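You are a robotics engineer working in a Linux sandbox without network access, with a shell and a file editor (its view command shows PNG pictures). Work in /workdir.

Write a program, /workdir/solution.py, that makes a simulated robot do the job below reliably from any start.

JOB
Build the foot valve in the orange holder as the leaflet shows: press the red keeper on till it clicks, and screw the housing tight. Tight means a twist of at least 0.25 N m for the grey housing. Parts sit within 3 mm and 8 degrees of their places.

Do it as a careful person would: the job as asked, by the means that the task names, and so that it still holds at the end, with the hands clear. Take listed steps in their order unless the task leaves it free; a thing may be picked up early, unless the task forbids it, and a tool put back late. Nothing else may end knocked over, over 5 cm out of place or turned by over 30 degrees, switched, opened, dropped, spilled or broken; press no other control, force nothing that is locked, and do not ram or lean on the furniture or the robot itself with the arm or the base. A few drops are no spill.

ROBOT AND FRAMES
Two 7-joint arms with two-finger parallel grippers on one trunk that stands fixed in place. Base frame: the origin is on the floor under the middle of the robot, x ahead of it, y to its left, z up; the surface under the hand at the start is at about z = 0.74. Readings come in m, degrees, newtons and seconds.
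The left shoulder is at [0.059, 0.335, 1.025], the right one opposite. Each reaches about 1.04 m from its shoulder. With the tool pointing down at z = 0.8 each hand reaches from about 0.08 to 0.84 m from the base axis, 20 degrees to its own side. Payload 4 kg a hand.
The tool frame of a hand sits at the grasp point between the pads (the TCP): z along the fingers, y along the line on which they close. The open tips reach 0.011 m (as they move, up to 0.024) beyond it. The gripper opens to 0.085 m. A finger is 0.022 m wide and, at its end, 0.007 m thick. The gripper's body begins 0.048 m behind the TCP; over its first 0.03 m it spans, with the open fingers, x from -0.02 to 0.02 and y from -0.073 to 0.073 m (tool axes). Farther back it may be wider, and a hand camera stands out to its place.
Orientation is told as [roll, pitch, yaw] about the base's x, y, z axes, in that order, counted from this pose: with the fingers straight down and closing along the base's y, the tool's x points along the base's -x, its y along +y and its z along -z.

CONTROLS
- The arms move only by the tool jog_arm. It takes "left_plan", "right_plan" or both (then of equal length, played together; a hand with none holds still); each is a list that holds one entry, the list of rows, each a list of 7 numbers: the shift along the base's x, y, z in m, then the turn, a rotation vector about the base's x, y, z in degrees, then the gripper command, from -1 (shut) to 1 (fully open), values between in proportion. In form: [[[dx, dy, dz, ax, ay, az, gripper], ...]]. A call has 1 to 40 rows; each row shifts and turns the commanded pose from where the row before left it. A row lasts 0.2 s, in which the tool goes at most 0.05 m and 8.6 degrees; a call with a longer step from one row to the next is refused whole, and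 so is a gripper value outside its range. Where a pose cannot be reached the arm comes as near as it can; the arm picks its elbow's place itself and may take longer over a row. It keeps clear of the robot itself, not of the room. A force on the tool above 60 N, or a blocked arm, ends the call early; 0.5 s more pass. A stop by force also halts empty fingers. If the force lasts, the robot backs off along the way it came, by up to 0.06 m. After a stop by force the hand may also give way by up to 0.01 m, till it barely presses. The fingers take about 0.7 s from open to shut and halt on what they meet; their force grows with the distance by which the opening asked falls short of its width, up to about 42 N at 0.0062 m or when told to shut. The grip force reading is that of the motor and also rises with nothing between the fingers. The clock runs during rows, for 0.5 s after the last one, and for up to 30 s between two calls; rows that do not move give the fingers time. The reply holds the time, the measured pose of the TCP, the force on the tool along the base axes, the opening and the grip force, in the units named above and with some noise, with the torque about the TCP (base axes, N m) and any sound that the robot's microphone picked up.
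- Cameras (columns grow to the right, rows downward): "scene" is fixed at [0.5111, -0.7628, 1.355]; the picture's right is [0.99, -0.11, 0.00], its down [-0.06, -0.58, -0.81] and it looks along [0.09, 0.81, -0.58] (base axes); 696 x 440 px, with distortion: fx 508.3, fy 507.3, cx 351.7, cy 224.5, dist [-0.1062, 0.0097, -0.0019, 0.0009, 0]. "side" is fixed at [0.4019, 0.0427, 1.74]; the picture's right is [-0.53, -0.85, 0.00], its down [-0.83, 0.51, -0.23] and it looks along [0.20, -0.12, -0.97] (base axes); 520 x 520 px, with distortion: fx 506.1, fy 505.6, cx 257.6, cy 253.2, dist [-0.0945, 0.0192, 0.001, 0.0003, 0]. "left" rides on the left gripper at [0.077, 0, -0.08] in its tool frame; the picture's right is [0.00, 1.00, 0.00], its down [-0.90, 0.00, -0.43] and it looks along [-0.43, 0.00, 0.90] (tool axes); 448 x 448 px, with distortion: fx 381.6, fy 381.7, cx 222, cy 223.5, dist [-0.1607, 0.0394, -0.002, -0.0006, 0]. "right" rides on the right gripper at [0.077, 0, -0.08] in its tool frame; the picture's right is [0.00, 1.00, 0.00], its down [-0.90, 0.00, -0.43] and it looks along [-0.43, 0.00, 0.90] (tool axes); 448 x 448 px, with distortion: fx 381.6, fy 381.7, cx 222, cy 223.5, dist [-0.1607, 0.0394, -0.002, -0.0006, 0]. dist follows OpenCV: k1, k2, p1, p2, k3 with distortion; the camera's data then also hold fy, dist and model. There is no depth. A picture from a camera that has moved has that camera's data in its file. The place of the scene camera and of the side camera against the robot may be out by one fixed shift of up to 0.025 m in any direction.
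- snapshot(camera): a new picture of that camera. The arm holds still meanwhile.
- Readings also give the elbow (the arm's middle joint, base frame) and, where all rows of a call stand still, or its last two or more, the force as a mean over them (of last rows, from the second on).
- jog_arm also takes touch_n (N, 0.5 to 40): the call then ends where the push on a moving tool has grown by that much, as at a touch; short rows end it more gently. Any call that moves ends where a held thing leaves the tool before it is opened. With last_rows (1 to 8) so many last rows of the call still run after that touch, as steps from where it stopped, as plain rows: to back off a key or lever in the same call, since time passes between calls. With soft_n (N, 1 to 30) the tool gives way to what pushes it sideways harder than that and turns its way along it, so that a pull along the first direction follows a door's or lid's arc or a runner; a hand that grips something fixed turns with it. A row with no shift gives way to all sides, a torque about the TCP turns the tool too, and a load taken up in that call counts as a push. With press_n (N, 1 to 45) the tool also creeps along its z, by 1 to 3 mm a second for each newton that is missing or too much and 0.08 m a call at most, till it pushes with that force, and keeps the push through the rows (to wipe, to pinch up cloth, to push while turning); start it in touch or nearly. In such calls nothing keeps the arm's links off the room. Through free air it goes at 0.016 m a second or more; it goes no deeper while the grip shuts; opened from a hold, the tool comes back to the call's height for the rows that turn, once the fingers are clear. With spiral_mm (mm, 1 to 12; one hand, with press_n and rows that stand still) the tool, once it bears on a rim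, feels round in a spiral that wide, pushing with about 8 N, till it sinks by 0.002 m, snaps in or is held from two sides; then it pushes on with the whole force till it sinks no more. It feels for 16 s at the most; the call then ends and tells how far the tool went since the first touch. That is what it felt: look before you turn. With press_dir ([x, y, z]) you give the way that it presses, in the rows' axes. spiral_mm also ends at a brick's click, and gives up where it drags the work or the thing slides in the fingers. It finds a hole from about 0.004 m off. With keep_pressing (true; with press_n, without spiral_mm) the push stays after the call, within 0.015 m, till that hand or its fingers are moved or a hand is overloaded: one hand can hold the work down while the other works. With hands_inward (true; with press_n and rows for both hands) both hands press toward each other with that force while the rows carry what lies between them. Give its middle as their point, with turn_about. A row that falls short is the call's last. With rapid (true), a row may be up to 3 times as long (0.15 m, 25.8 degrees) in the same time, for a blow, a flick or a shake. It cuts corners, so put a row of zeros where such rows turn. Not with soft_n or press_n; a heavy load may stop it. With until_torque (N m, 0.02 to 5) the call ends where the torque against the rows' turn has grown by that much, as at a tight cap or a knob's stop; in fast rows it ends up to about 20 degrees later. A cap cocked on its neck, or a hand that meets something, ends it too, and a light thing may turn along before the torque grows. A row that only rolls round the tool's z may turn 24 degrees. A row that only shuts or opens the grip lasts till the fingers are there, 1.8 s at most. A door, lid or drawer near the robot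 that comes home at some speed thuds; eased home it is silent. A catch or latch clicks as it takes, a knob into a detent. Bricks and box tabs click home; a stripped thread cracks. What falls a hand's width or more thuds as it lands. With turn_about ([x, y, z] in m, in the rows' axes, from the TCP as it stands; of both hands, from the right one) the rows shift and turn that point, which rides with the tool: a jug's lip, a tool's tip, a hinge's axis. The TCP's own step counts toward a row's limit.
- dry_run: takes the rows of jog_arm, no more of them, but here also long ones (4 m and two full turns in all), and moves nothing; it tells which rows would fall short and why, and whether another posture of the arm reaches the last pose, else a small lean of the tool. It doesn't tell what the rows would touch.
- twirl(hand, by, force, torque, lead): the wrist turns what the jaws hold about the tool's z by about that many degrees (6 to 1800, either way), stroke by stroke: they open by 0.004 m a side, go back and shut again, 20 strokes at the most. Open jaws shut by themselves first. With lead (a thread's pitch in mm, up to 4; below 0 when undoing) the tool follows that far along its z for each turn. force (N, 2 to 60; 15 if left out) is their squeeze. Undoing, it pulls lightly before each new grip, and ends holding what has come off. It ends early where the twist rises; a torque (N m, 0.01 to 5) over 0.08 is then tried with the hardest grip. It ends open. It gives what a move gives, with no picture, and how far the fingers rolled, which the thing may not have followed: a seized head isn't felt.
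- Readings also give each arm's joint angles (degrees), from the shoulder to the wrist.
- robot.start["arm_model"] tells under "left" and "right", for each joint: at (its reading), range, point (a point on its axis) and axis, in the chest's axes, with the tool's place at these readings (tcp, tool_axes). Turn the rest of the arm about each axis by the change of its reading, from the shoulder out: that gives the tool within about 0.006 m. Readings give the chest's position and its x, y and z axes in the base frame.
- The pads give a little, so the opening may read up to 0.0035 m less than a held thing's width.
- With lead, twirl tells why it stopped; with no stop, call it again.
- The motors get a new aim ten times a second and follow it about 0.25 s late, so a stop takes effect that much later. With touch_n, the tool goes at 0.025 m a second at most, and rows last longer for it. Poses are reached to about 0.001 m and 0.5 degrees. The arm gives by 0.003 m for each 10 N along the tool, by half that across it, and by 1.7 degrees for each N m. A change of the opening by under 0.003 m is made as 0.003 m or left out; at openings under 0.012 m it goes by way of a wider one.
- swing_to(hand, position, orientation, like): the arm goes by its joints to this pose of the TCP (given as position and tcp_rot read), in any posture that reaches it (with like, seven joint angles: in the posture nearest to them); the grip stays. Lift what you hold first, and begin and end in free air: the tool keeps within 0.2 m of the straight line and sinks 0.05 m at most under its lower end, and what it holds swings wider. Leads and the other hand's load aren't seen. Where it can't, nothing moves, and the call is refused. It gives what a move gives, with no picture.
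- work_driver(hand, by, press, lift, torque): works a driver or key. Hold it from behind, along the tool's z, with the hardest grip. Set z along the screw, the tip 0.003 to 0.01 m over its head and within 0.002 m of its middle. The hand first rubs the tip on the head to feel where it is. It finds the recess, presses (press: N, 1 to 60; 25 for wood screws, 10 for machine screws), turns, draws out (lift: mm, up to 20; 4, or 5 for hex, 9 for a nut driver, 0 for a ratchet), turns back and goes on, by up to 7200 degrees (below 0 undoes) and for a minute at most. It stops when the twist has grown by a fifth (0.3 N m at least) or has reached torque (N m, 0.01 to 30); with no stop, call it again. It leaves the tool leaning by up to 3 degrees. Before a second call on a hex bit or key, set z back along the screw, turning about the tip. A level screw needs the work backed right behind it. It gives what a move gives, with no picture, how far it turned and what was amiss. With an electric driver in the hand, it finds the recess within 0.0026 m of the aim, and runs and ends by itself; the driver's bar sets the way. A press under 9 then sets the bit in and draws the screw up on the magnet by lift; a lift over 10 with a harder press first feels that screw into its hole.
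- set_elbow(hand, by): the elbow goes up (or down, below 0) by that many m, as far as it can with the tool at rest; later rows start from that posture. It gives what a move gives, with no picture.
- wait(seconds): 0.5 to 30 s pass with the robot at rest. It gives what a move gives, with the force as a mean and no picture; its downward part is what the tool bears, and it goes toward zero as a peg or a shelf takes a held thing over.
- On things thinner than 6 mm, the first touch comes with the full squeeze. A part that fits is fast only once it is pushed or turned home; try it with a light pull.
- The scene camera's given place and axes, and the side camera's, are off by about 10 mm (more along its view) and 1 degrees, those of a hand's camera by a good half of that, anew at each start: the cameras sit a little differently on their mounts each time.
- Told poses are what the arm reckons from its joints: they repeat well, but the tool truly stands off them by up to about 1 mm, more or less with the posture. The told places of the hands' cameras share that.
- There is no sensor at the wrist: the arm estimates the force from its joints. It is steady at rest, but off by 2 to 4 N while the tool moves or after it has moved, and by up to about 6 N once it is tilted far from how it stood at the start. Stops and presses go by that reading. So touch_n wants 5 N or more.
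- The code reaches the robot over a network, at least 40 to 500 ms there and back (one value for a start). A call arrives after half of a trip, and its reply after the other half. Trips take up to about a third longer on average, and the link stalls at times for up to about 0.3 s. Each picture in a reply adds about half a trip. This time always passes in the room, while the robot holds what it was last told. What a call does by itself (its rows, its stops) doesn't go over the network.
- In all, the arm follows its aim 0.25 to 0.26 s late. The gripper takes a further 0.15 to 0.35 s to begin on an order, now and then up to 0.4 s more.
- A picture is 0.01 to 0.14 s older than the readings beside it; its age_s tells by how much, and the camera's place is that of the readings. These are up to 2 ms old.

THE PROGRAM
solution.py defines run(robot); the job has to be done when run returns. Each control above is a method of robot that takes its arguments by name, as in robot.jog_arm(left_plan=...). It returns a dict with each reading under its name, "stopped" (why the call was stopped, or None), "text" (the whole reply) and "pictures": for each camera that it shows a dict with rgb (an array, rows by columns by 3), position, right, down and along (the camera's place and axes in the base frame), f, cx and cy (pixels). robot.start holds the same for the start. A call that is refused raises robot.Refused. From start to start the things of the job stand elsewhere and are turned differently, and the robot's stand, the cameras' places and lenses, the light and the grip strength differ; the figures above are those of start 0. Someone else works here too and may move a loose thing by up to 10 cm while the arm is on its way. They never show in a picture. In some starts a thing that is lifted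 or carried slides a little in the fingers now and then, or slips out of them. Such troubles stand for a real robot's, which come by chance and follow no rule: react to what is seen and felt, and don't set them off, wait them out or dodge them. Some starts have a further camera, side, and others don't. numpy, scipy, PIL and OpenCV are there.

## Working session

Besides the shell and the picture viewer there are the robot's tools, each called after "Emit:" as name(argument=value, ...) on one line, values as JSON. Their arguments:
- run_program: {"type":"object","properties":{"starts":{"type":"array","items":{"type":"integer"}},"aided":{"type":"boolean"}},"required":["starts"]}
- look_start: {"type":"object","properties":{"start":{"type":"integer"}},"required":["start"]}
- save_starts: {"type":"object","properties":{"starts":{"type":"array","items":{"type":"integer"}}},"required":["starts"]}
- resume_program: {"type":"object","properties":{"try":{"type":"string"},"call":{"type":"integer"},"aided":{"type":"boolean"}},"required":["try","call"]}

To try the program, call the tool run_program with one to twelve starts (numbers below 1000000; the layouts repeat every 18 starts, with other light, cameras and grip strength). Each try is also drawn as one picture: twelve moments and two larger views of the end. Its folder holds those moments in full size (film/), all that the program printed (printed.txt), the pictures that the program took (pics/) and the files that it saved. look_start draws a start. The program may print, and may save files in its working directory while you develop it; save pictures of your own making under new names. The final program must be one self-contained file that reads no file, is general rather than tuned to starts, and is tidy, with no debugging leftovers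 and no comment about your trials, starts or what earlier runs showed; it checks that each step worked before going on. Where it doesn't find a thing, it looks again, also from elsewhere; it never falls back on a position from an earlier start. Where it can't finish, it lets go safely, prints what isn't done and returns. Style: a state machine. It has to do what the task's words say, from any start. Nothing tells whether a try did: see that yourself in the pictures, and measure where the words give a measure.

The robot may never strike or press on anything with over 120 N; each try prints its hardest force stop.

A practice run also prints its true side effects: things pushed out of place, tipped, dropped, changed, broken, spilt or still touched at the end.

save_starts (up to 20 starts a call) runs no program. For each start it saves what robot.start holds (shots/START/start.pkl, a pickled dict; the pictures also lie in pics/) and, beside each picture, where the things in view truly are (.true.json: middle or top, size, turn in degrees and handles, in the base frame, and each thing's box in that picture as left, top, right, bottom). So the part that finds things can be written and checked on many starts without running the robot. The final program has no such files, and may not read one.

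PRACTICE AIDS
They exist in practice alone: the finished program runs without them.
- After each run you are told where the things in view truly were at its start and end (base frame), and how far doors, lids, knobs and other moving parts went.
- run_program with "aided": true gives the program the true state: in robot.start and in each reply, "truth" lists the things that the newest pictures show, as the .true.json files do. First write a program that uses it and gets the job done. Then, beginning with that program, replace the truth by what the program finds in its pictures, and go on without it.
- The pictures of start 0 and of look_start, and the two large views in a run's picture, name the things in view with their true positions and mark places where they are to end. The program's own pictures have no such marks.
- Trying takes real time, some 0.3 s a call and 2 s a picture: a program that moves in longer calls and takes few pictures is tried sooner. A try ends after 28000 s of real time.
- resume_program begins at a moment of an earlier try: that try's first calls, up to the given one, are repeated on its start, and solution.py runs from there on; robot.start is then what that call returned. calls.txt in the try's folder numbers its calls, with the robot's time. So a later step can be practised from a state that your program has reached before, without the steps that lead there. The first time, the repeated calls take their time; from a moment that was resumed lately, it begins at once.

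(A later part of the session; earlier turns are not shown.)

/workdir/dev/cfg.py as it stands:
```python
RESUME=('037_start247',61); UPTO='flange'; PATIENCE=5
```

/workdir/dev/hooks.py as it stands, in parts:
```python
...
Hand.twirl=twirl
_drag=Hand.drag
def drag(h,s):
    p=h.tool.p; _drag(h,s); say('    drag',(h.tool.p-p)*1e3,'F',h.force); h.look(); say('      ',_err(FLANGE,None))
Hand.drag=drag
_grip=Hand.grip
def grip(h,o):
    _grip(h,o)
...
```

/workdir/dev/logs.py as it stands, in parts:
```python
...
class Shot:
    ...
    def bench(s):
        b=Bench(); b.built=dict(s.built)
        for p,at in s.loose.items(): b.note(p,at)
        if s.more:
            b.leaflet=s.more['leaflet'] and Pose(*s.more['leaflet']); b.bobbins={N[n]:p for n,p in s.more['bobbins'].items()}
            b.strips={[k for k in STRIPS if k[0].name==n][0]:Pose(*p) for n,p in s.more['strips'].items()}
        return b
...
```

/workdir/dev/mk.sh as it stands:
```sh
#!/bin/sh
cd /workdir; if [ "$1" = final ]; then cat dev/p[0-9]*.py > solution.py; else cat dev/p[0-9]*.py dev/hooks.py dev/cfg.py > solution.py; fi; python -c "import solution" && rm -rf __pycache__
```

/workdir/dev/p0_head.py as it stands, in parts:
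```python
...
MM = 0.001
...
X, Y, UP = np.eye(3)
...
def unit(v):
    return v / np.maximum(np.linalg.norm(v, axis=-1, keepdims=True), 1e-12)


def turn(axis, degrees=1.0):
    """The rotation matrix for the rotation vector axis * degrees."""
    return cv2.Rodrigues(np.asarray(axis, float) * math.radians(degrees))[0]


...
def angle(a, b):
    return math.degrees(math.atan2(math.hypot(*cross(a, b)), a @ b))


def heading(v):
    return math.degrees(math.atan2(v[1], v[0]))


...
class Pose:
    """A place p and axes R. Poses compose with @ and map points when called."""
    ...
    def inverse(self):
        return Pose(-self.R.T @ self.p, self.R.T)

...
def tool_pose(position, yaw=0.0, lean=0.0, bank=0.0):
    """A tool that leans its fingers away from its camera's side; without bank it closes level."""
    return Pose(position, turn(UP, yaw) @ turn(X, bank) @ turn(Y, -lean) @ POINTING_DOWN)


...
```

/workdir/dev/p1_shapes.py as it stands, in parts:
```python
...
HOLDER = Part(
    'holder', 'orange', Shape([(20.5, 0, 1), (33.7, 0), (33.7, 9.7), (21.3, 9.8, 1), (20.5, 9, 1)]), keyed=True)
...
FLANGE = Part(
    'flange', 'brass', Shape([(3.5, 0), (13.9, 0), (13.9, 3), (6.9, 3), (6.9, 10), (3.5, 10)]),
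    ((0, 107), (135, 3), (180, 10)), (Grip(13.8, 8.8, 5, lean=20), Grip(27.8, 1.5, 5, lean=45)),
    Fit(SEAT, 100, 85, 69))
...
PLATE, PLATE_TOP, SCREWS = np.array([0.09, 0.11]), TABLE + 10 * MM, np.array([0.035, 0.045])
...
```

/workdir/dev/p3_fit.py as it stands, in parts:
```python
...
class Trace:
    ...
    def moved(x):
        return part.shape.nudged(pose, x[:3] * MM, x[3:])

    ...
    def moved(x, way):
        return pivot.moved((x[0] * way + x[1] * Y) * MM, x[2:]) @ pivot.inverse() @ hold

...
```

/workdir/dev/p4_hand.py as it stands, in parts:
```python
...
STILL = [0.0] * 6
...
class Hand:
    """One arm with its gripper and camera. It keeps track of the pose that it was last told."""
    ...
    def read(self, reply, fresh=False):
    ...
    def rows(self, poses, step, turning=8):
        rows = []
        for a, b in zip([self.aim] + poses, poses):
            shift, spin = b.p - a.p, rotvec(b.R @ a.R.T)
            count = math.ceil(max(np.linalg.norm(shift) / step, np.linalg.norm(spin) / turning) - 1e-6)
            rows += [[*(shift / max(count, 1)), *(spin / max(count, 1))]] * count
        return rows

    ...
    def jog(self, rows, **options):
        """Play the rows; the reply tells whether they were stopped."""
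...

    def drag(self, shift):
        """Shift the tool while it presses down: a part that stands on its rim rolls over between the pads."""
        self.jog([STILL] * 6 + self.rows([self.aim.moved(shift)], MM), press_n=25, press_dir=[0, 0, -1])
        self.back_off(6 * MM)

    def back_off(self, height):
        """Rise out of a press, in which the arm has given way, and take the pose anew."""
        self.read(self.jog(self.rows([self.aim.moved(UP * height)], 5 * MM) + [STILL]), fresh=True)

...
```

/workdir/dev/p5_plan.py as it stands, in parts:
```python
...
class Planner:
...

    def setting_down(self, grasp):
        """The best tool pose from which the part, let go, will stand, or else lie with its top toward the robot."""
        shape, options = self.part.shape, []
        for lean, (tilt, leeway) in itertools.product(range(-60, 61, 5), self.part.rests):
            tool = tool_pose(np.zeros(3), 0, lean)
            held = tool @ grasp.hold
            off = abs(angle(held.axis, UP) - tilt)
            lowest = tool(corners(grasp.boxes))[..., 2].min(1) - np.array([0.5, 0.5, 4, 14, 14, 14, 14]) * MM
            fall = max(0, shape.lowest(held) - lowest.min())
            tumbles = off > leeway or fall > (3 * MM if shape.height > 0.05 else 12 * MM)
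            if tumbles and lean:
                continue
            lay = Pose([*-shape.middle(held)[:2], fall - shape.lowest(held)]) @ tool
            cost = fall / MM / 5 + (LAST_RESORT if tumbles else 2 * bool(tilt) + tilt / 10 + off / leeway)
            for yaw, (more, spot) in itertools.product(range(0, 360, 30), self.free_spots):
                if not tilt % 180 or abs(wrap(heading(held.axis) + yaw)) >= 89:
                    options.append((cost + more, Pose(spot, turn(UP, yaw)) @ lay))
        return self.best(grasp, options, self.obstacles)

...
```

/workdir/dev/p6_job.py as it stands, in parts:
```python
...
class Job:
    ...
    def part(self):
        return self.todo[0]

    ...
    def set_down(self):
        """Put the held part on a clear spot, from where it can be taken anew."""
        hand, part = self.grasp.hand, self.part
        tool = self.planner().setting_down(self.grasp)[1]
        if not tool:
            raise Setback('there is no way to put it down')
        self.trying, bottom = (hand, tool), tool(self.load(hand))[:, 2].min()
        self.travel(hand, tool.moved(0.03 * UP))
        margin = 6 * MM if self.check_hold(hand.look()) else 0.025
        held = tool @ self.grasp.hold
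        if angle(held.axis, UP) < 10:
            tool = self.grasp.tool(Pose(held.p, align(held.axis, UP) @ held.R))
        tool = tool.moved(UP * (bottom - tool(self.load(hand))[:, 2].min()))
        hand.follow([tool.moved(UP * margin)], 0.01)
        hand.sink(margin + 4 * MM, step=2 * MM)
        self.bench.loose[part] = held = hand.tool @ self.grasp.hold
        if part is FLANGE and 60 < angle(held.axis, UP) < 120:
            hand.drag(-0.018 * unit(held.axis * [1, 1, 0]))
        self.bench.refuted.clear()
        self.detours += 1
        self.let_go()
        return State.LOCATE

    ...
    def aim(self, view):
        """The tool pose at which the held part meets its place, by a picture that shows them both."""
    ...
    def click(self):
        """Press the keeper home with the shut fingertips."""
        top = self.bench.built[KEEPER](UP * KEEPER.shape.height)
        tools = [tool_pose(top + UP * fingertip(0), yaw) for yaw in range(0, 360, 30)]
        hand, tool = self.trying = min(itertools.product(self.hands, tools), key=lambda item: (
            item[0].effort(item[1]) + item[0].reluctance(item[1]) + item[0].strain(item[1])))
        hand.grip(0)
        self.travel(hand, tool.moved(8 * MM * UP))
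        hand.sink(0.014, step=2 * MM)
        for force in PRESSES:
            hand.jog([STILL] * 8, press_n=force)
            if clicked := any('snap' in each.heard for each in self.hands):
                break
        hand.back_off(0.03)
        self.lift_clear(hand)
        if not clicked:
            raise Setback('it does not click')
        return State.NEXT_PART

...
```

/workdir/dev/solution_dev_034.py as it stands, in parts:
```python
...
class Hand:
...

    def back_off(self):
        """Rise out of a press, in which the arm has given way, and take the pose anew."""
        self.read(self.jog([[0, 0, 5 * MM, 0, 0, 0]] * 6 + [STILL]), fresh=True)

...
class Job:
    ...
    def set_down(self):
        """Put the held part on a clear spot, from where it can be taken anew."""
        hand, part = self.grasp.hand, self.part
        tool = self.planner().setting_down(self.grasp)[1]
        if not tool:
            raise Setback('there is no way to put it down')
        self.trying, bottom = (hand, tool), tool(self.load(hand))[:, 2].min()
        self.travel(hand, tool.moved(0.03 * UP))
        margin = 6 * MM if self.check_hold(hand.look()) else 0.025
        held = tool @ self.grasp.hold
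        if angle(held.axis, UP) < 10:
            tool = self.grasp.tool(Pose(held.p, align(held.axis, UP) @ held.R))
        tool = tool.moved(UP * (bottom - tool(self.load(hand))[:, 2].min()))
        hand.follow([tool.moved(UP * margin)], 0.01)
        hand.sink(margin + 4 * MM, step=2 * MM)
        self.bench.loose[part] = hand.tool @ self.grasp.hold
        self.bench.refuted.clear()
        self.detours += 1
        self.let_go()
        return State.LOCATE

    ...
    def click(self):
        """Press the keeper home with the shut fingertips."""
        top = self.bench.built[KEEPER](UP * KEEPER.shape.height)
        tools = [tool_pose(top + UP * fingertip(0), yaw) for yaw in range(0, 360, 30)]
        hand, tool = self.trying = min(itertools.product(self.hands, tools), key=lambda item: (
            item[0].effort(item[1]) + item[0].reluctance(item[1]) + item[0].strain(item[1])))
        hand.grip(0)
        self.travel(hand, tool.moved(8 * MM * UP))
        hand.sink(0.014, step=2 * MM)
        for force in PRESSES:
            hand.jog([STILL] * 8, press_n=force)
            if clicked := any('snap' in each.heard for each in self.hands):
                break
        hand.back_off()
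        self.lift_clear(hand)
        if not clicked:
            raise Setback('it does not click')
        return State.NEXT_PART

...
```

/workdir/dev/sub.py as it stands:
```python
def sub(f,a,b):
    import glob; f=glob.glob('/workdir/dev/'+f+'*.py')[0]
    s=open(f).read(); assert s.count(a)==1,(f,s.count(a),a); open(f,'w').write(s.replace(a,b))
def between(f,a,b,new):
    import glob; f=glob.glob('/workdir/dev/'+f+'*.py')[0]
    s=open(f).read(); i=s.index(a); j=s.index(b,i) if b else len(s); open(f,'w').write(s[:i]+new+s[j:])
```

```bash
cd /workdir; cut -c1-170 runs/040_start247/trace.txt
```

```text
flange/LOCATE call 1 t 0 cpu 0
    find #2 flange ('1.52', [650.0, 1.0, 745.0], 180) err [-0.8  0.9 -0. ] tilt 180/180
flange/PICK call 7 t 484 cpu 4
    plan right w 27.8  open 46 [79.7 25.   0. ] phi 155
    sink False went 15.8 of 15.4 side [-0.4  0. ]  F [-0.7  0.7  0.1]
    closed 27.2 force 25.1 calls 1
    in-hand #4 1.59 [-0.2  0.4 -0.1] [-0.3 -0.   2.4] err [-0.7  0.9 -0.4] tilt 179/178
flange/INSERT call 17 t 504 cpu 7
flange/SET_DOWN call 17 t 504 cpu 7
    in-hand #5 1.63 [0. 0. 0.] [-0.1  0.   0.8] err [-0.7 -1.   0.2] tilt 105/105
    sink False went 6.8 of 10.0 side [0.2 0.1] bottom 3.3 F [-0.5 -0.9  6.3]
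    drag [-12.6   0.8  -2.7] F [ 6.5  0.7 15.3]
       true [398. 202. 751.] 118
    HELD [ -6.2  -1.5 -11.1] [0.  1.5 0.3] at [372.8 199.7 767.2] [180.2 -49.9  -0.1] F [ 0.   0.2 -0.7] [94.6, 62.0, 22.1, 87.8, 52.7, 39.2, -128.6] time: 526.5 left_pos
## Setback with the flange: the right arm was held up
flange/RECOVER call 27 t 526 cpu 7
flange/LOCATE call 29 t 531 cpu 7
    find #8 flange ('1.44', [404.0, 201.0, 745.0], 180) err [-1.1  0.2  0. ] tilt 180/180
flange/PICK call 35 t 537 cpu 11
    plan left w 27.8  open 46 [199.1  25.    0. ] phi 155
    sink False went 15.5 of 15.4 side [-0.  -0.3]  F [0.5 0.8 1.3]
    closed 27.6 force 25.6 calls 1
    in-hand #10 1.66 [-0.2  0.2 -0.1] [ 0.1 -0.3 -0.7] err [0.7 0.1 0.5] tilt 180/180
flange/INSERT call 47 t 563 cpu 14
flange/SET_DOWN call 47 t 563 cpu 14
    stop: stopped in row 11 (left hand): the held thing left the tool; the commanded pose is now the measured one @ [502.6 134.3 822.8]
## Setback with the flange: it slipped from the fingers
flange/LOSE call 49 t 566 cpu 14
flange/RECOVER call 51 t 570 cpu 14
flange/LOCATE call 53 t 573 cpu 14
    find #12 flange ('1.47', [487.0, 155.0, 745.0], 180) err [-0.2  0.2 -0. ] tilt 180/180
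    find #14 flange ('1.25', [486.0, 155.0, 745.0], 180) err [-0.5 -0.1  0. ] tilt 180/180
flange/PICK call 65 t 589 cpu 30
    plan left w 27.8  open 46 [131.9  25.    0. ] phi 155
    sink False went 15.9 of 15.4 side [-0.2 -0.4]  F [-0.2  1.  -0.9]
    closed 27.6 force 25.9 calls 1
    stop: stopped in row 6 (left hand): the held thing left the tool; the commanded pose is now the measured one @ [492.4 147.5 841.1]
## Setback with the flange: it slipped from the fingers
flange/LOSE call 74 t 613 cpu 32
flange/RECOVER call 76 t 616 cpu 32
flange/LOCATE call 78 t 619 cpu 32
    find #17 flange ('1.54', [513.0, 172.0, 745.0], 0) err [0.1 1.  0. ] tilt 0/0
    find #19 flange ('1.63', [513.0, 172.0, 745.0], 0) err [ 0.4  0.6 -0. ] tilt 0/0
flange/PICK call 90 t 636 cpu 48
    plan right w 13.8  open 32 [180.   0.  -0.] phi 0
    sink False went 14.0 of 13.3 side [ 1.1 -0.4]  F [-0.5  0.2 -0.1]
    closed 14.0 force 28.9 calls 1
    in-hand #21 1.84 [-0.   0.2 -0. ] [ 0.  -0.4 -0. ] err [-0.8  0.2  0.1] tilt 0/0
flange/INSERT call 102 t 666 cpu 49
    in-hand #22 1.86 [-0.  0. -0.] [ 0. -0.  0.] err [-0.4  0.3  0.2] tilt 0/0
    refine #22 seat 1.04 moved [-0.5 -0.2  0. ] at [-0.7 -0.4 52. ] tilt 0.8 err [-1.8 -0.2 -0.1] tilt 1/0
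    sink False went 9.3 of 9.0 side [0.5 0.1] bottom 95.7 F [-1.1  0.  -0.7]
    sink False went 27.1 of 30.0 side [0.6 0.2] bottom 68.9 F [-1.3 -0.1  4.1]
flange/INSPECT call 111 t 684 cpu 49
    refine #24 flange 1.63 moved [ 0.1  0.  -0.3] at [ 0.1 -0.2 68.7] tilt 1.5 err [-1.2  0.1 -0.3] tilt 1/0
flange/NEXT_PART call 117 t 688 cpu 50
-/FINISH call 117 t 688 cpu 50
## The foot valve is built: the keeper has clicked and the housing is tight.
```

```bash
cd /workdir; python - <<'E'
exec(open('dev/sub.py').read())
between('p4',"    def drag(self, shift):","    def back_off","")
sub('p4',"def back_off(self, height):","def back_off(self):")
sub('p4',"self.read(self.jog(self.rows([self.aim.moved(UP * height)], 5 * MM) + [STILL]), fresh=True)","self.read(self.jog([[0, 0, 5 * MM, 0, 0, 0]] * 6 + [STILL]), fresh=True)")
sub('p6',"hand.back_off(0.03)","hand.back_off()")
sub('p6',"""        self.bench.loose[part] = held = hand.tool @ self.grasp.hold
        if part is FLANGE and 60 < angle(held.axis, UP) < 120:
            hand.drag(-0.018 * unit(held.axis * [1, 1, 0]))
""","""        self.bench.loose[part] = hand.tool @ self.grasp.hold
""")
sub('p1',"((0, 107), (135, 3), (180, 10))","((0, 63), (135, 3), (180, 10))")
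sub('p5',"""    def setting_down(self, grasp):
        \"\"\"The best tool pose from which the part, let go, will stand, or else lie with its top toward the robot.\"\"\"
        shape, options = self.part.shape, []
""","""    def ledges(self, grasp):
        \"\"\"(cost, tool pose) that lay an upended flange's hub on an edge of the plate, off which it topples upright.\"\"\"
        for lean, side, along in itertools.product(range(-50, 40, 5), range(4), (0, -0.02, 0.02)):
            tool = tool_pose(np.zeros(3), 0, lean)
            held = tool @ grasp.hold
            if 60 < angle(held.axis, UP) < 108:
                hub = Pose(held(4.6 * MM * UP), turn(UP, heading(held.axis)))
                edge = Pose(np.zeros(3), turn(UP, 90 * side)) @ Pose([-PLATE[side % 2] / 2, along, 8 * MM])
                yield 5, self.bench.built[HOLDER] @ edge @ hub.inverse() @ tool

    def setting_down(self, grasp):
        \"\"\"The best tool pose from which the part, let go, will stand, or else lie with its top toward the robot.\"\"\"
        shape, options = self.part.shape, list(self.ledges(grasp)) if self.part is FLANGE else []
""")
s=open('dev/hooks.py').read()
i=s.index("_drag=Hand.drag"); j=s.index("_grip=Hand.grip\n")
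s=s[:i]+s[j:]
open('dev/hooks.py','w').write(s)
E
sh dev/mk.sh
```

```text
(no output)
```

Emit:
resume_program(try="037_start247", call=266, aided=true)

```text
start 247: the program ran to its end; ended at 609 s after 70 calls; force stops 0; side effects: none; picture: runs/041_start247/film.png
truly, at the start (base frame, m): blue strainer middle [0.39, -0.032, 0.769], turned 90.0 degrees; stemmed seat middle [0.62, -0.02, 0.764], turned 158.0 degrees; rubber disc middle [0.586, 0.128, 0.761], turned -79.0 degrees; brass flange middle [0.598, -0.16, 0.764], turned -71.0 degrees; steel spring middle [0.57, -0.357, 0.747], turned 163.0 degrees; black o-ring middle [0.571, 0.202, 0.761], turned -79.0 degrees; red keeper middle [0.634, -0.264, 0.764], turned -71.0 degrees; grey housing middle [0.444, -0.154, 0.766], turned 78.0 degrees; short bobbin strip middle [0.579, 0.165, 0.751], turned -79.0 degrees; long bobbin strip middle [0.616, -0.212, 0.751], turned -71.0 degrees
truly, at the end (base frame, m): blue strainer middle [0.518, 0.0, 0.779], turned 30.0 degrees; stemmed seat middle [0.518, -0.001, 0.826], turned 159.0 degrees; rubber disc middle [0.518, -0.001, 0.816], turned -78.0 degrees; brass flange middle [0.519, -0.001, 0.824], turned 85.0 degrees; steel spring middle [0.57, -0.357, 0.747], turned 163.0 degrees; black o-ring middle [0.571, 0.202, 0.761], turned -79.0 degrees; red keeper middle [0.634, -0.264, 0.764], turned -71.0 degrees; grey housing middle [0.444, -0.154, 0.766], turned 78.0 degrees
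The foot valve is built: the keeper has clicked and the housing is tig
```

```bash
cd /workdir; cut -c1-170 runs/041_start247/trace.txt
```

```text
flange/LOCATE call 1 t 0 cpu 0
    find #2 flange ('1.52', [650.0, 1.0, 745.0], 180) err [-0.9  0.8 -0. ] tilt 180/180
flange/PICK call 7 t 484 cpu 5
    plan left w 27.8  open 46 [243.9  30.    0. ] phi 150
    sink False went 15.3 of 15.5 side [ 0.4 -0.1]  F [-1.2  0.4  1.5]
    closed 28.0 force 26.1 calls 1
    in-hand #4 1.54 [0.  0.2 0. ] [ 0.  -0.3 -0.1] err [0.2 0.5 0.5] tilt 180/180
flange/INSERT call 19 t 512 cpu 8
flange/SET_DOWN call 19 t 512 cpu 8
    in-hand #5 1.53 [0. 0. 0.] [-0.   0.1  0.2] err [-0.5 -0.   0.3] tilt 105/105
    sink False went 8.0 of 10.0 side [1.3 0.2] bottom 7.1 F [-1.2  0.5  6.6]
flange/LOCATE call 27 t 532 cpu 8
    find #7 flange ('1.75', [498.0, 76.0, 745.0], 0) err [0.4 0.5 0. ] tilt 0/0
    find #9 flange ('1.67', [499.0, 76.0, 745.0], 0) err [ 0.6  0.5 -0. ] tilt 0/0
flange/PICK call 39 t 552 cpu 23
    plan right w 13.8  open 32 [270.   5.  -0.] phi 5
    sink False went 13.5 of 13.4 side [-0.8 -0.6]  F [0.  0.3 0.6]
    closed 14.0 force 27.7 calls 1
    in-hand #11 1.87 [-0.2  0.2 -0.1] [ 0.  -0.3 -0. ] err [-1.3 -0.2  0.3] tilt 0/0
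flange/INSERT call 51 t 580 cpu 24
    in-hand #12 1.86 [ 0. -0.  0.] [ 0.  -0.1 -0. ] err [-0.1  0.4  0.4] tilt 0/0
    refine #12 seat 1.44 moved [ 0.1 -0.   0. ] at [ 0.2 -0.2 52. ] tilt 0.2 err [-1.2  0.  -0.1] tilt 0/0
    sink False went 9.1 of 9.0 side [-0.2 -0.7] bottom 96.0 F [-0.4 -0.8  0.4]
    sink False went 26.8 of 30.0 side [-0.1 -0.2] bottom 69.3 F [-2.  -0.7  6.2]
flange/INSPECT call 60 t 598 cpu 25
    refine #14 flange 1.60 moved [ 0.  -0.9 -1. ] at [ 0.2 -1.3 68. ] tilt 1.2 err [-1.2  0.2 -1. ] tilt 1/0
flange/NEXT_PART call 66 t 602 cpu 25
-/FINISH call 66 t 602 cpu 25
## The foot valve is built: the keeper has clicked and the housing is tight.
```

```bash
cd /workdir; ls -d runs/037*; for s in 242 249; do echo == $s; awk '/^o-ring\/LOCATE/{p=1} /^housing/{p=0} p' runs/037_start$s/trace.txt | grep -v '^      grip' | grep -v '^o-ring/\(LOSE\|RECOVER\|INSERT\|PICK\|LOCATE\)' | cut -c1-130 | sed 's/    / /' ; done
```

```text
runs/037_start242
runs/037_start243
runs/037_start244
runs/037_start245
runs/037_start246
runs/037_start247
runs/037_start248
runs/037_start249
runs/037_start250
runs/037_start251
== 242
 find #62 o-ring ('1.35', [690.0, 384.0, 761.0], 0) err [-0.4 -0.2 -0.1] tilt 0/0
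 plan left w 49.6  open 68 [120.   0.  -0.] phi 0
 sink False went 16.6 of 16.6 side [ 0.5 -0.3]  F [ 1.1 -1.2  1.3]
 closed 47.9 force 0.6 calls 31
 in-hand #64 1.36 [-0.2  0.  -0.2] [ 0.  -0.9 -0.1] err [-0.2  0.3 -0.3] tilt 1/0
 FORCED DROP at [667.1 319.5 801.1]
## Setback with the o-ring: it slipped from the fingers
 find #66 o-ring ('1.32', [680.0, 355.0, 757.0], 21) err [ 0.5  0.  -1.4] tilt 21/19
 find #68 o-ring ('1.36', [680.0, 354.0, 758.0], 20) err [ 0.5 -0.6 -0.3] tilt 20/19
 plan left w 6.6  open 25 [106.1   7.8 -10. ] phi 10
 sink False went 27.8 of 27.5 side [ 0.3 -0.2]  F [-0.3 -2.2 -1.5]
 closed 24.8 force 0.1 calls 2
## Setback with the o-ring: the fingers get no hold on it
 find #71 o-ring ('1.37', [679.0, 365.0, 759.0], 22) err [-0.4 -0.   1. ] tilt 22/20
 plan left w 49.6  open 68 [62.3  7.4  0. ] phi 15
 sink False went 25.7 of 24.8 side [0.  0.1]  F [ 0.1 -3.   1.7]
 closed 49.6 force 0.5 calls 9
 in-hand #73 0.14 [-0.7  0.2 -0.6] [0.  0.1 0.1] err [-0.6 -0.7 33.9] tilt 22/21
## Setback with the o-ring: it is not between the fingers
 find #75 o-ring ('1.36', [679.0, 366.0, 759.0], 23) err [ 0.3 -0.2  0.6] tilt 23/21
 plan left w 49.6  open 68 [236.3  -7.7   0. ] phi 15
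 sink False went 24.6 of 24.6 side [ 0.3 -0.8]  F [-1.2 -0.7  0.5]
 closed 49.6 force 0.3 calls 17
 in-hand #77 0.08 [-0.2  0.  -0.1] [-0.  -1.   0.2] err [-0.7  0.2 33.6] tilt 22/21
## Setback with the o-ring: it is not between the fingers
 find #79 o-ring ('1.38', [681.0, 367.0, 759.0], 20) err [0.  0.8 0.7] tilt 20/21
 plan left w 49.6  open 68 [241.7  -5.3   0. ] phi 15
 sink False went 24.3 of 23.7 side [ 0.1 -0.7]  F [ 1.  -0.5  1.3]
 closed 49.6 force 0.9 calls 13
 in-hand #81 0.10 [-0.1 -0.7 -0.1] [ 0.1  0.1 -0.2] err [-0.2  0.5 32.9] tilt 20/21
## Setback with the o-ring: it is not between the fingers
 find #83 o-ring ('1.37', [681.0, 367.0, 758.0], 20) err [0.1 0.3 0.2] tilt 20/21
 plan left w 49.6  open 68 [60.5  5.   0. ] phi 15
 sink False went 23.9 of 23.0 side [0.4 0.8]  F [ 0.8 -1.3 -0.6]
 closed 50.0 force 1.0 calls 15
 in-hand #85 0.15 [0.5 0.1 0.4] [-0.   0.1 -0. ] err [-0.7 -0.4 30.4] tilt 20/21
## Setback with the o-ring: it is not between the fingers
 find #87 o-ring ('1.36', [681.0, 368.0, 759.0], 23) err [ 0.  -0.1  0.1] tilt 23/21
 plan left w 49.6  open 68 [238.8 -37.8   0. ] phi 15
 sink False went 26.3 of 25.8 side [ 0.2 -0. ]  F [ 1.4 -1.7  1.6]
 closed 49.6 force 0.6 calls 11
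 in-hand #89 0.07 [0.3 0.1 0.3] [-0.  -0.4 -0.1] err [ 0.5 -0.1 32.3] tilt 22/21
## Setback with the o-ring: it is not between the fingers
 find #91 o-ring ('1.37', [681.0, 370.0, 759.0], 21) err [0.1 0.9 0.3] tilt 21/21
 plan left w 49.6  open 68 [58.9 35.7  0. ] phi 15
 sink False went 25.7 of 25.2 side [-0.3 -0.4]  F [ 0.4 -0.9  1.7]
 closed 50.0 force 0.6 calls 13
 in-hand #93 1.25 [0.1 0.1 0.1] [ 0.1 -0.1 -0.2] err [-0.9 -1.1  1. ] tilt 21/21
 in-hand #94 1.35 [-0.  0. -0.] [ 0.   0.1 -0.1] err [-0.7 -0.5  0.7] tilt 0/0
 refine #94 strainer 1.37 moved [0.8 0.8 0. ] at [0.7 0.1 0. ] tilt 0.0 err [ 0.6  0.6 -0.2] tilt 0/0
 sink False went 13.3 of 13.3 side [-0.9 -0.5] bottom 53.8 F [-0.5 -0.2  0.6]
 sink True went 7.8 of 11.0 side [-0.4 -0.1] bottom 46.1 F [-0.7 -0.7  0.9]
o-ring/INSPECT call 551 t 874 cpu 106
 refine #96 o-ring 1.05 moved [ 1.3  1.2 -2.1] at [ 1.3  0.6 45.9] tilt 2.6 err [ 0.1  0.1 -0.2] tilt 3/0
o-ring/NEXT_PART call 557 t 877 cpu 107
== 249
 find #66 o-ring ('1.37', [682.0, 227.0, 761.0], 0) err [-0.2 -0.8 -0.1] tilt 0/0
 plan left w 49.6  open 68 [150.   0.   0.] phi 0
 sink False went 17.3 of 16.6 side [ 0.2 -0.1]  F [-1.   0.  -0.8]
 closed 47.9 force 0.8 calls 23
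 in-hand #68 1.38 [1.1 0.2 0.9] [-0.2  0.2 -0. ] err [ 0.7 -1.3  0.8] tilt 0/0
 heard thud
 FORCED DROP at [633.5 131.8 897.1]
## Setback with the o-ring: it slipped from the fingers
 find #70 o-ring ('1.27', [660.0, 136.0, 749.0], 20) err [-0.9 -0.4 -0.9] tilt 20/160
 find #72 o-ring ('1.28', [660.0, 136.0, 749.0], 20) err [-1.  -0.3 -0.9] tilt 20/160
## Setback with the o-ring: there is no way to take it
 find #74 o-ring ('1.26', [660.0, 136.0, 749.0], 19) err [-1.3 -0.1 -1.3] tilt 19/160
## Setback with the o-ring: there is no way to take it
 find #76 o-ring ('1.27', [660.0, 136.0, 750.0], 20) err [-0.9 -0.2 -0.4] tilt 20/160
## Setback with the o-ring: there is no way to take it
 find #78 o-ring ('1.28', [660.0, 136.0, 750.0], 20) err [-0.9 -0.4 -0.1] tilt 20/160
## Setback with the o-ring: there is no way to take it
o-ring/SURVEY call 354 t 581 cpu 108
 swing
 swing
o-ring/TAKE_STOCK call 416 t 658 cpu 108
 find #96 housing ('1.28', [750.0, -180.0, 766.0], 90) 
 find #96 o-ring None 
 find #96 o-ring None 
## Setback with the o-ring: it is not found
o-ring/SURVEY call 416 t 658 cpu 126
 swing
 swing
o-ring/TAKE_STOCK call 480 t 743 cpu 127
 find #114 housing ('1.28', [750.0, -180.0, 766.0], 90) 
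 find #114 o-ring ('0.94', [660.0, 136.0, 752.0], 0) 
 find #116 o-ring ('1.24', [660.0, 136.0, 751.0], 23) err [-0.6 -0.1  0.7] tilt 23/160
 plan left w 49.6  open 68 [196.1  13.2   0. ] phi 10
 sink False went 24.3 of 25.0 side [-0.8  0.7]  F [0.  0.8 0.6]
 closed 49.0 force 0.7 calls 11
 in-hand #118 0.12 [-0.3 -0.1 -0.3] [0.  0.2 0. ] err [  1.   -0.5 125.7] tilt 23/160
## Setback with the o-ring: it is not between the fingers
 find #120 o-ring ('1.18', [659.0, 137.0, 750.0], 23) err [-0.6 -0.2 -0.5] tilt 23/160
 plan left w 49.6  open 68 [205.6  13.1   0. ] phi 10
 sink False went 25.3 of 24.9 side [0.3 0.2]  F [-0.6  0.1 -0.3]
 closed 49.0 force 0.9 calls 15
 in-hand #122 0.12 [ 0.1 -0.1  0.1] [-0.  -0.3 -0. ] err [  1.7   0.6 124. ] tilt 23/156
## Setback with the o-ring: it is not between the fingers
 find #124 o-ring ('1.23', [657.0, 136.0, 751.0], 24) err [-0.8 -0.1 -0.7] tilt 24/156
 plan left w 6.6  open 16 [ 79.2 -12.2  16.5] phi 5
 sink False went 20.6 of 20.6 side [0.9 0.4]  F [ 1.4  0.6 -0.8]
 closed 6.1 force 19.8 calls 1
 in-hand #126 1.39 [-0.3 -0.  -0.2] [ 0.5 -0.3 -0.6] err [-1.4 -0.6 -0.9] tilt 23/156
o-ring/SET_DOWN call 562 t 912 cpu 175
 in-hand #127 1.40 [ 0. -0.  0.] [ 0.3  0.1 -0.3] err [-0.7 -0.6 -0.7] tilt 5/175
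 sink False went 7.5 of 10.0 side [0.  0.2] bottom 11.5 F [-0.6 -0.1  2.8]
 find #129 o-ring ('1.38', [685.0, 225.0, 761.0], 0) err [-1.1  0.1 -0.1] tilt 0/180
 plan left w 49.6  open 68 [60. -0.  0.] phi 0
 sink False went 17.1 of 16.6 side [-0.3 -0.2]  F [ 0.3  0.2 -1.6]
 closed 48.3 force 0.5 calls 25
 in-hand #131 1.40 [-0.1  0.2 -0.1] [ 0.  -0.5  0. ] err [-0.5 -1.2  0.6] tilt 1/180
 in-hand #132 1.39 [0. 0. 0.] [0.1 0.  0. ] err [-1.4 -0.3 -0.2] tilt 0/180
 refine #132 strainer 1.38 moved [-0.2 -0.1 -0. ] at [ 0.2 -0.3 -0. ] tilt 0.0 err [-0.4  0.2 -0.3] tilt 0/0
 sink False went 15.3 of 16.2 side [-0.2 -0.3] bottom 54.8 F [0.  0.  1.1]
 sink True went -0.9 of 11.0 side [-0.1 -0.3] bottom 54.9 F [-0.4  0.3  0.7]
o-ring/INSPECT call 619 t 1010 cpu 180
 refine #134 o-ring 1.11 moved [ 0.   0.3 -0.2] at [ 0.5  0.1 45.8] tilt 1.9 err [-1.1 -0.4 -0.3] tilt 2/180
o-ring/NEXT_PART call 625 t 1014 cpu 180
```

```bash
cd /workdir; grep -A40 -m1 'o-ring/PICK' runs/037_start242/trace.txt | cut -c1-120 | head -36; grep -il "ring" dev/e*.py dev/old1/* 2>/dev/null | head
```

```text
o-ring/PICK call 279 t 438 cpu 59
    plan left w 49.6  open 68 [120.   0.  -0.] phi 0
    sink False went 16.6 of 16.6 side [ 0.5 -0.3]  F [ 1.1 -1.2  1.3]
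      grip 46.1 48.8 12.1 yaw 105
      grip 46.1 48.5 6.9 yaw 110
      grip 46.1 49.1 10.8 yaw 115
      grip 46.1 49.6 16.3 yaw 120
      grip 46.1 49.6 15.5 yaw 125
      grip 46.1 49.6 12.9 yaw 130
      grip 46.1 47.9 8.6 yaw 110
      grip 47.5 47.9 1.6 yaw 110
      grip 47.6 47.9 0.1 yaw 110
      grip 47.5 47.9 0.0 yaw 110
      grip 47.4 47.9 3.4 yaw 110
      grip 47.5 47.9 0.6 yaw 110
    closed 47.9 force 0.6 calls 31
    in-hand #64 1.36 [-0.2  0.  -0.2] [ 0.  -0.9 -0.1] err [-0.2  0.3 -0.3] tilt 1/0
o-ring/INSERT call 319 t 500 cpu 61
    FORCED DROP at [667.1 319.5 801.1]
## Setback with the o-ring: it slipped from the fingers
o-ring/LOSE call 322 t 504 cpu 61
o-ring/RECOVER call 324 t 507 cpu 61
o-ring/LOCATE call 326 t 511 cpu 61
    find #66 o-ring ('1.32', [680.0, 355.0, 757.0], 21) err [ 0.5  0.  -1.4] tilt 21/19
    find #68 o-ring ('1.36', [680.0, 354.0, 758.0], 20) err [ 0.5 -0.6 -0.3] tilt 20/19
o-ring/PICK call 338 t 522 cpu 69
    plan left w 6.6  open 25 [106.1   7.8 -10. ] phi 10
    sink False went 27.8 of 27.5 side [ 0.3 -0.2]  F [-0.3 -2.2 -1.5]
    closed 24.8 force 0.1 calls 2
## Setback with the o-ring: the fingers get no hold on it
o-ring/RECOVER call 346 t 540 cpu 70
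o-ring/LOCATE call 348 t 544 cpu 70
    find #71 o-ring ('1.37', [679.0, 365.0, 759.0], 22) err [-0.4 -0.   1. ] tilt 22/20
o-ring/PICK call 354 t 548 cpu 73
    plan left w 49.6  open 68 [62.3  7.4  0. ] phi 15
    sink False went 25.7 of 24.8 side [0.  0.1]  F [ 0.1 -3.   1.7]
dev/e1.py
dev/e2.py
dev/e3.py
dev/e4.py
dev/e5.py
dev/e6.py
dev/e7.py
dev/e8.py
dev/e9.py
dev/old1/p1_shapes.py
```

```bash
cd /workdir; for f in dev/e[4-9].py; do echo "== $f $(wc -l < $f)"; grep -n -i "ring" $f | grep -v -i "spring\b" | head -6 | cut -c1-200; done; ls runs | cut -d_ -f1 | uniq | tr '\n' ' '; for d in runs/00[4-9]* runs/01[0-2]*; do echo $d $(grep -i -c ring $d/printed.txt); done
```

```text
== dev/e4.py 13
10:            L.move(L.aim.moved(UP*.0025),step=.001); L.state('up'); truth(L,'o-ring','short'); L.look(f'{z} {yaw} up{k}')
== dev/e5.py 27
4:    a=next((t for t in r['truth'] if 'o-ring' in t['name']),None)
8:    t=next(t for t in robot.start['truth'] if 'o-ring' in t['name']); P=np.array(t['centre'])
== dev/e6.py 32
4:    a=next((t for t in r['truth'] if 'o-ring' in t['name']),None)
10:    t=next(t for t in robot.start['truth'] if 'o-ring' in t['name']); P=np.array(t['centre'])
== dev/e7.py 32
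13:    L.move(L.aim.moved(UP*.012),step=.004); held=inhand(L.look('ring up'),O_RING,'black',held,G)
15:    held=inhand(L.look('ring hover'),O_RING,'black',held,G); truth(L,'o-ring'); print((L.tool@held).p*1e3)
16:    L.settle(tool_pose([*S.p[:2],.826])); L.look('ring low'); truth(L,'o-ring')
18:        L.move(L.aim.moved(-UP*.003),step=.002,touch_n=6); L.state('down'); truth(L,'o-ring')
20:    L.look('ring down'); L.grip(.058); truth(L,'o-ring'); L.move(L.aim.moved(UP*.06)); L.look('ring left'); truth(L,'o-ring'); park(L)
== dev/e8.py 25
24:        r=robot.twirl(hand='right',by=720,force=25,torque=.4,lead=2.0); R.read(r); print(r['text'][:600]); R.state('twirled'); truth(R,'housing','ring')
== dev/e9.py 5
5:        r=robot.twirl(hand='right',by=1080,force=25,torque=.4,lead=2.0); R.read(r); print(r['text'][r['text'].find('chest axes'):]); show(R,'tw'); truth(R,'housing','ring')
002 003 004 005 006 007 008 009 010 011 012 013 014 015 016 017 018 019 020 021 022 024 025 026 028 029 030 031 032 033 034 035 036 037 038 039 040 041 runs/004_start3 0
runs/005_start3 7
runs/006_start3 8
runs/007_start3 9
runs/008_start3 3
runs/009_start3 12
runs/010_start0 4
runs/010_start1 4
runs/010_start2 4
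runs/010_start3 4
runs/011_start0 0
runs/011_start2 0
runs/012_start0 0
runs/012_start2 0
```

```bash
cd /workdir; cat dev/e5.py | cut -c1-220; cut -c1-200 runs/007_start3/printed.txt | head -50; cut -c1-200 runs/010_start0/printed.txt | head -30
```

```text
def show(L,robot,tag):
    r=robot.snapshot(camera='left'); p=r['pictures']['left']; s=L
    LOG.append((tag,s.name,p,s.tool.p,s.tool.R,s.opening,s.mount.p,s.mount.R)); pickle.dump(LOG,open('views.pkl','wb'))
    a=next((t for t in r['truth'] if 'o-ring' in t['name']),None)
    print(tag,'z',round(L.tool.p[2]*1e3,1),'w',L.opening,'f',L.r['left_finger_force'],a and (a['centre'],a['size'],a['foot_top_z'],a['yaw'],a['tilt'])); return a
def run(robot):
    L,R=hands(robot); park(R); L.asked=.056
    t=next(t for t in robot.start['truth'] if 'o-ring' in t['name']); P=np.array(t['centre'])
    L.move(tool_pose([*L.aim.p[:2],.9]),tool_pose([*P[:2],.9]),tool_pose([*P[:2],.80]))
    for ask in (.0478,.0477,.0476,.0475,.0474,.0476):
        yaw=wrap(t['yaw'],30)
        g=tool_pose([*P[:2],.761],yaw); g=g.moved(-g.axis*(.019-.008))
        L.move(g); L.asked=ask; L.jog([[0]*6]*4)
        L.move(L.aim.moved(UP*.012),step=.004); a=show(L,robot,'up')
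        if a['centre'][2]>.766: break
        L.asked=.056; L.jog([[0]*6]*3)
    L.move(L.aim.moved(-X*.08),step=.008); L.move(Pose([*L.aim.p[:2],.7625],L.aim.R),step=.004); show(L,robot,'down'); L.grip(.056); a=show(L,robot,'table')
    L.move(tool_pose([*a['centre'][:2],.7615],yaw))
    for w in (.045,.04):
        L.grip(w); show(L,robot,f'across {w}')
    L.move(L.aim.moved(UP*.01),step=.003); a=show(L,robot,'lift across')
    L.grip(.06); L.move(L.aim.moved(UP*.01)); a=show(L,robot,'open')
    g=tool_pose([*a['centre'][:2],.7405+.0243],yaw); g=g.moved(g.R[:,1]*.0225)
    L.asked=.014; L.move(g.moved(UP*.02)); L.move(g,step=.005); show(L,robot,'at wall'); L.grip(0); show(L,robot,'wall')
    for d in (.005,.05):
        L.move(L.aim.moved(UP*d)); show(L,robot,'lift wall')
    L.move(L.aim.moved(X*.05),L.aim); show(L,robot,'shaken')
   grip 0 -> 0.0 26.5
   >> stopped in row 8 (right hand): the force on the tool changed by as much as was asked; the commanded pose now lies on the row's line, as far along as the tool got {'stopped in row 8 (right hand)'
   >> None {'heard': 'snap'}
   settle [ 0.4 -0.1 -0.1] [-0.1  0.1  0.1]
   settle [ 0.4 -0.2  0.3] [-0.1  0.1  0.1]
   settle [0.  0.  0.3] [-0.1  0.1 -0.4]
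tipz 0.003 [697.  287.7 783.1] F [-0.1  0.9 -1.7] T [-0.21, -0.45, -0.07] w 0.0656
   grip 0.05 -> 0.0496 0.1
   grip 0.046 -> 0.0461 0.4
   grip 0.042 -> 0.042 1.4
   grip 0.062 -> 0.0621 0.0
   TRUE black o-ring [0.698, 0.288, 0.761] -92.0 0 [0.759, 0.762]
   settle [-0.1 -0.1 -0.6] [-0.2  0.2  0. ]
   settle [-0.4 -0.3 -0.6] [ 0.2 -0.2  0. ]
   settle [0.7 0.6 0.8] [-0.2  0.2  0. ]
tipz 0.002 [697.7 288.3 782.6] F [ 0.  -2.1 -1.4] T [0.33, -0.22, 0.09] w 0.0621
   grip 0.05 -> 0.05 0.1
   grip 0.046 -> 0.0464 0.3
   grip 0.042 -> 0.0423 1.2
   grip 0.062 -> 0.0624 0.0
   TRUE black o-ring [0.698, 0.289, 0.761] -92.0 0 [0.759, 0.762]
   settle [-0.5  0.3  0.5] [0. 0. 0.]
   settle [ 0.3 -0.7 -0.4] [0.  0.1 0. ]
   settle [0.4 0.9 0.7] [0. 0. 0.]
tipz 0.001 [697.4 288.6 781.5] F [-1.7  0.6 -1.7] T [-0.18, -0.61, 0.02] w 0.0624
   grip 0.05 -> 0.0503 0.1
   grip 0.046 -> 0.0485 5.3
   grip 0.042 -> 0.0485 18.0
   grip 0.062 -> 0.0615 0.0
   TRUE black o-ring [0.698, 0.288, 0.761] -91.0 0 [0.759, 0.762]
   settle [-0.1  0.5 -0.1] [0. 0. 0.]
   settle [ 0.6 -0.6 -0.1] [0. 0. 0.]
   settle [-0.1  0.7  0.1] [0. 0. 0.]
tipz 0.0 [696.9 288.4 779.9] F [-1.  -0.2 -0.1] T [-0.26, -0.42, 0.06] w 0.0615
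   grip 0.05 -> 0.0496 0.2
   grip 0.046 -> 0.0485 7.8
   grip 0.042 -> 0.0485 18.6
   grip 0.062 -> 0.0615 0.0
   TRUE black o-ring [0.698, 0.287, 0.761] -91.0 0 [0.759, 0.762]
   settle [0.3 0.2 0. ] [0. 0. 0.]
   settle [ 0.2  0.2 -0.1] [0. 0. 0.]
   settle [0.3 0.2 0. ] [0. 0. 0.]
tipz -0.001 [697.3 287.9 778.8] F [-2.1  0.  -1.5] T [-0.22, -0.54, 0.08] w 0.0615
   grip 0.05 -> 0.0496 0.0
   grip 0.046 -> 0.0485 7.7
   grip 0.042 -> 0.0485 19.1
   grip 0.062 -> 0.0615 0.0
   TRUE black o-ring [0.698, 0.287, 0.761] -91.0 0 [0.759, 0.762]
   settle [ 0.1 -0.1  0.2] [0. 0. 0.]
tipz -0.006 [697.1 287.6 774. ] F [-1.   1.6 -0.2] T [-0.29, -0.33, 0.1] w 0.0615
ring [0.59, 0.271, 0.761] [0.048, 0.048, 0.004] -88.0 0
   settle [ 0.3 -0.1  0. ] [ 0.   0.  -0.2]
   grip 0.046 -> 0.0483 11.3 z 776.1 F [-0.5 -0.5 -1.1]
up [590.1 271.  779.3] F [-0.2 -0.3 -1.6] T [0.12, 0.02, -0.05] w 0.0481 9.5
    [0.76, 0.763] [0.74, 0.762]
   grip 0.06 -> 0.0599 0.0 z 776.6999999999999 F [-0.8 -0.3 -0.9]
ring [0.59, 0.271, 0.761] [0.048, 0.048, 0.004] -88.0 0
   settle [-0.4 -0.3  0. ] [ 0.   -0.14  0.3 ]
   grip 0.046 -> 0.05 19.4 z 776.2 F [-1.6 -1.2 -0.1]
up [589.6 270.7 779.3] F [-1.7 -0.9  1.4] T [0.12, -0.25, -0.02] w 0.0497 13.8
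    [0.759, 0.763] [0.74, 0.762]
   grip 0.06 -> 0.0599 0.0 z 779.2 F [-1.9 -0.7  0.8]
ring [0.59, 0.271, 0.761] [0.048, 0.048, 0.004] -89.0 0
   settle [-0.4  0.6  0.1] [-0.1  0.3  0. ]
   grip 0.046 -> 0.0483 7.2 z 775.9000000000001 F [-1.4 -0.3  1.2]
   >> stopped in row 5 (left hand): the held thing left the tool; the commanded pose is now the measured one {}
up [590.1 271.  779. ] F [-1.7 -0.6  1.2] T [0.17, -0.3, 0.06] w 0.0475 4.4
    [0.759, 0.763] [0.74, 0.762]
   grip 0.06 -> 0.0599 0.1 z 778.3 F [-2.1 -1.   1.1]
ring [0.591, 0.271, 0.761] [0.048, 0.048, 0.004] -89.0 0
   settle [-0.2  0.2 -0.6] [-0.09 -0.03  0.  ]
   settle [-0.3  0.  -0.6] [-0.06 -0.13 -0.  ]
   settle [-0.3  0.  -0.6] [-0.06 -0.13 -0.  ]
   settle [-0.3  0.  -0.6] [-0.06 -0.13 -0.  ]
   settle [-0.3  0.  -0.6] [-0.06 -0.13 -0.  ]
   settle [-0.3  0.  -0.6] [-0.06 -0.13 -0.  ]
   grip 0.049 -> 0.0497 2.5 z 775.4 F [-1.5 -0.7  0.6]
up [591.2 271.4 779. ] F [-1.1 -0.2 -0.2] T [0.11, -0.1, 0.04] w 0.0497 2.1
    [0.759, 0.763] [0.74, 0.762]
   grip 0.06 -> 0.0608 0.0 z 775.8000000000001 F [-0.3 -0.3 -0.2]
```

```bash
cd /workdir; grep -l "across" runs/01*/printed.txt; for f in $(grep -l "lift across" runs/01*/printed.txt | head -2); do echo $f; grep -v settle $f | cut -c1-170 | head -30; done; sed -n 1,32p dev/e6.py | cut -c1-200
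```

```text
runs/015_start0/printed.txt
runs/015_start0/printed.txt
up z 784.4 w 0.0483 f 0.0 ([0.59, 0.27, 0.761], [0.048, 0.048, 0.004], [0.759, 0.762], -88.0, 0)
up z 784.8 w 0.0483 f 0.0 ([0.59, 0.271, 0.761], [0.048, 0.048, 0.004], [0.759, 0.762], -88.0, 0)
up z 783.6 w 0.0475 f 1.2 ([0.591, 0.271, 0.772], [0.048, 0.048, 0.004], [0.77, 0.774], -88.0, 1)
down z 762.3 w 0.0475 f 1.1 ([0.511, 0.271, 0.75], [0.048, 0.048, 0.004], [0.747, 0.752], -88.0, 1)
   grip 0.056 -> 0.0567 0.1 z 762.2 F [-1.2 -1.6  0.8]
table z 762.2 w 0.0567 f 0.1 ([0.511, 0.27, 0.742], [0.048, 0.048, 0.004], [0.74, 0.743], -88.0, 0)
   grip 0.045 -> 0.0459 1.3 z 761.6 F [-1.2 -0.9  2.8]
across 0.045 z 761.6 w 0.0459 f 1.3 ([0.511, 0.269, 0.742], [0.048, 0.048, 0.004], [0.74, 0.744], -88.0, 0)
   grip 0.04 -> 0.0413 1.6 z 762.5 F [-2.  -1.7  3.4]
across 0.04 z 762.5 w 0.0413 f 1.6 ([0.511, 0.269, 0.742], [0.048, 0.048, 0.004], [0.74, 0.744], -88.0, 0)
lift across z 770.8 w 0.0405 f 0.0 ([0.511, 0.27, 0.742], [0.048, 0.048, 0.004], [0.74, 0.744], -88.0, 0)
   grip 0.06 -> 0.0605 0.1 z 770.8000000000001 F [-1.  -0.7  0.1]
open z 781.2 w 0.0605 f 0.1 ([0.511, 0.27, 0.742], [0.048, 0.048, 0.004], [0.74, 0.743], -88.0, 0)
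at wall z 764.5 w 0.014 f 0.0 ([0.511, 0.27, 0.742], [0.048, 0.048, 0.004], [0.74, 0.743], -88.0, 0)
   grip 0 -> 0.0057 39.8 z 764.5999999999999 F [ 0.3 -0.2  0.3]
wall z 764.6 w 0.0057 f 39.8 ([0.51, 0.271, 0.742], [0.048, 0.048, 0.004], [0.74, 0.744], -88.0, 0)
lift wall z 770.1 w 0.0057 f 40.3 ([0.511, 0.27, 0.747], [0.048, 0.048, 0.004], [0.745, 0.749], -88.0, 0)
lift wall z 820.0 w 0.0057 f 40.1 ([0.51, 0.271, 0.797], [0.048, 0.048, 0.004], [0.795, 0.799], -88.0, 0)
shaken z 819.9 w 0.0057 f 39.6 ([0.51, 0.271, 0.797], [0.048, 0.048, 0.004], [0.795, 0.799], -88.0, 0)
def show(L,robot,tag,quiet=False):
    r=robot.snapshot(camera='left'); p=r['pictures']['left']; s=L
    LOG.append((tag,s.name,p,s.tool.p,s.tool.R,s.opening,s.mount.p,s.mount.R)); pickle.dump(LOG,open('views.pkl','wb'))
    a=next((t for t in r['truth'] if 'o-ring' in t['name']),None)
    if not quiet: print(tag,'z',round(L.tool.p[2]*1e3,1),'w',L.opening,'f',L.r['left_finger_force'],a and (a['centre'],a['foot_top_z'],a['yaw'],a['tilt']))
    return a
def still(L,w): L.asked=w; L.jog([[0]*6]*4); return L.r['left_finger_force']
def run(robot):
    L,R=hands(robot); park(R); L.asked=.056
    t=next(t for t in robot.start['truth'] if 'o-ring' in t['name']); P=np.array(t['centre'])
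    L.move(tool_pose([*L.aim.p[:2],.9]),tool_pose([*P[:2],.9]),tool_pose([*P[:2],.80]))
    for d in (0,15,4,8,12,2,15,6):
        t=show(L,robot,'',True); P=np.array(t['centre'])
        if t['tilt']>3 or P[2]<.76: print('askew',t); break
        g=tool_pose([*P[:2],.761],wrap(t['yaw'],30)+d); g=g.moved(-g.axis*(.019-.009))
        L.move(g); still(L,.046); w0=L.opening; ask=w0-.0004; out=f'd {d} w0 {w0}'
        for k in range(12):
            still(L,w0+.004); f=still(L,ask); out+=f' {(ask-w0)*1e3:.2f}:{f}'
            if .25<=f<=1.0: break
            ask+=.0001 if f>1 else -.0001
        z=L.tool.p[2]
        def slid():
            a=show(L,robot,'',True)
            return (L.tool.p[2]-z-np.mean(a["foot_top_z"])+.7607,a['tilt']) if a else (1,0)
        L.move(L.aim.moved(UP*.012),step=.004); s,tl=slid(); out+=f' | w {L.opening} f {L.r["left_finger_force"]} slid {s*1e3:.1f} t{tl}'
        if s<.004:
            for v in (UP*.02,-X*.12,X*.12,-X*.12,X*.12):
                L.move(L.aim.moved(v),step=.012)
                if v[0]>0: s,tl=slid(); out+=f' | w {L.opening} f {L.r["left_finger_force"]} slid {s*1e3:.1f} t{tl}'
        print(out)
        if s>.02: break
        L.move(g.moved(UP*max(s,0)),step=.004); still(L,.056)
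```

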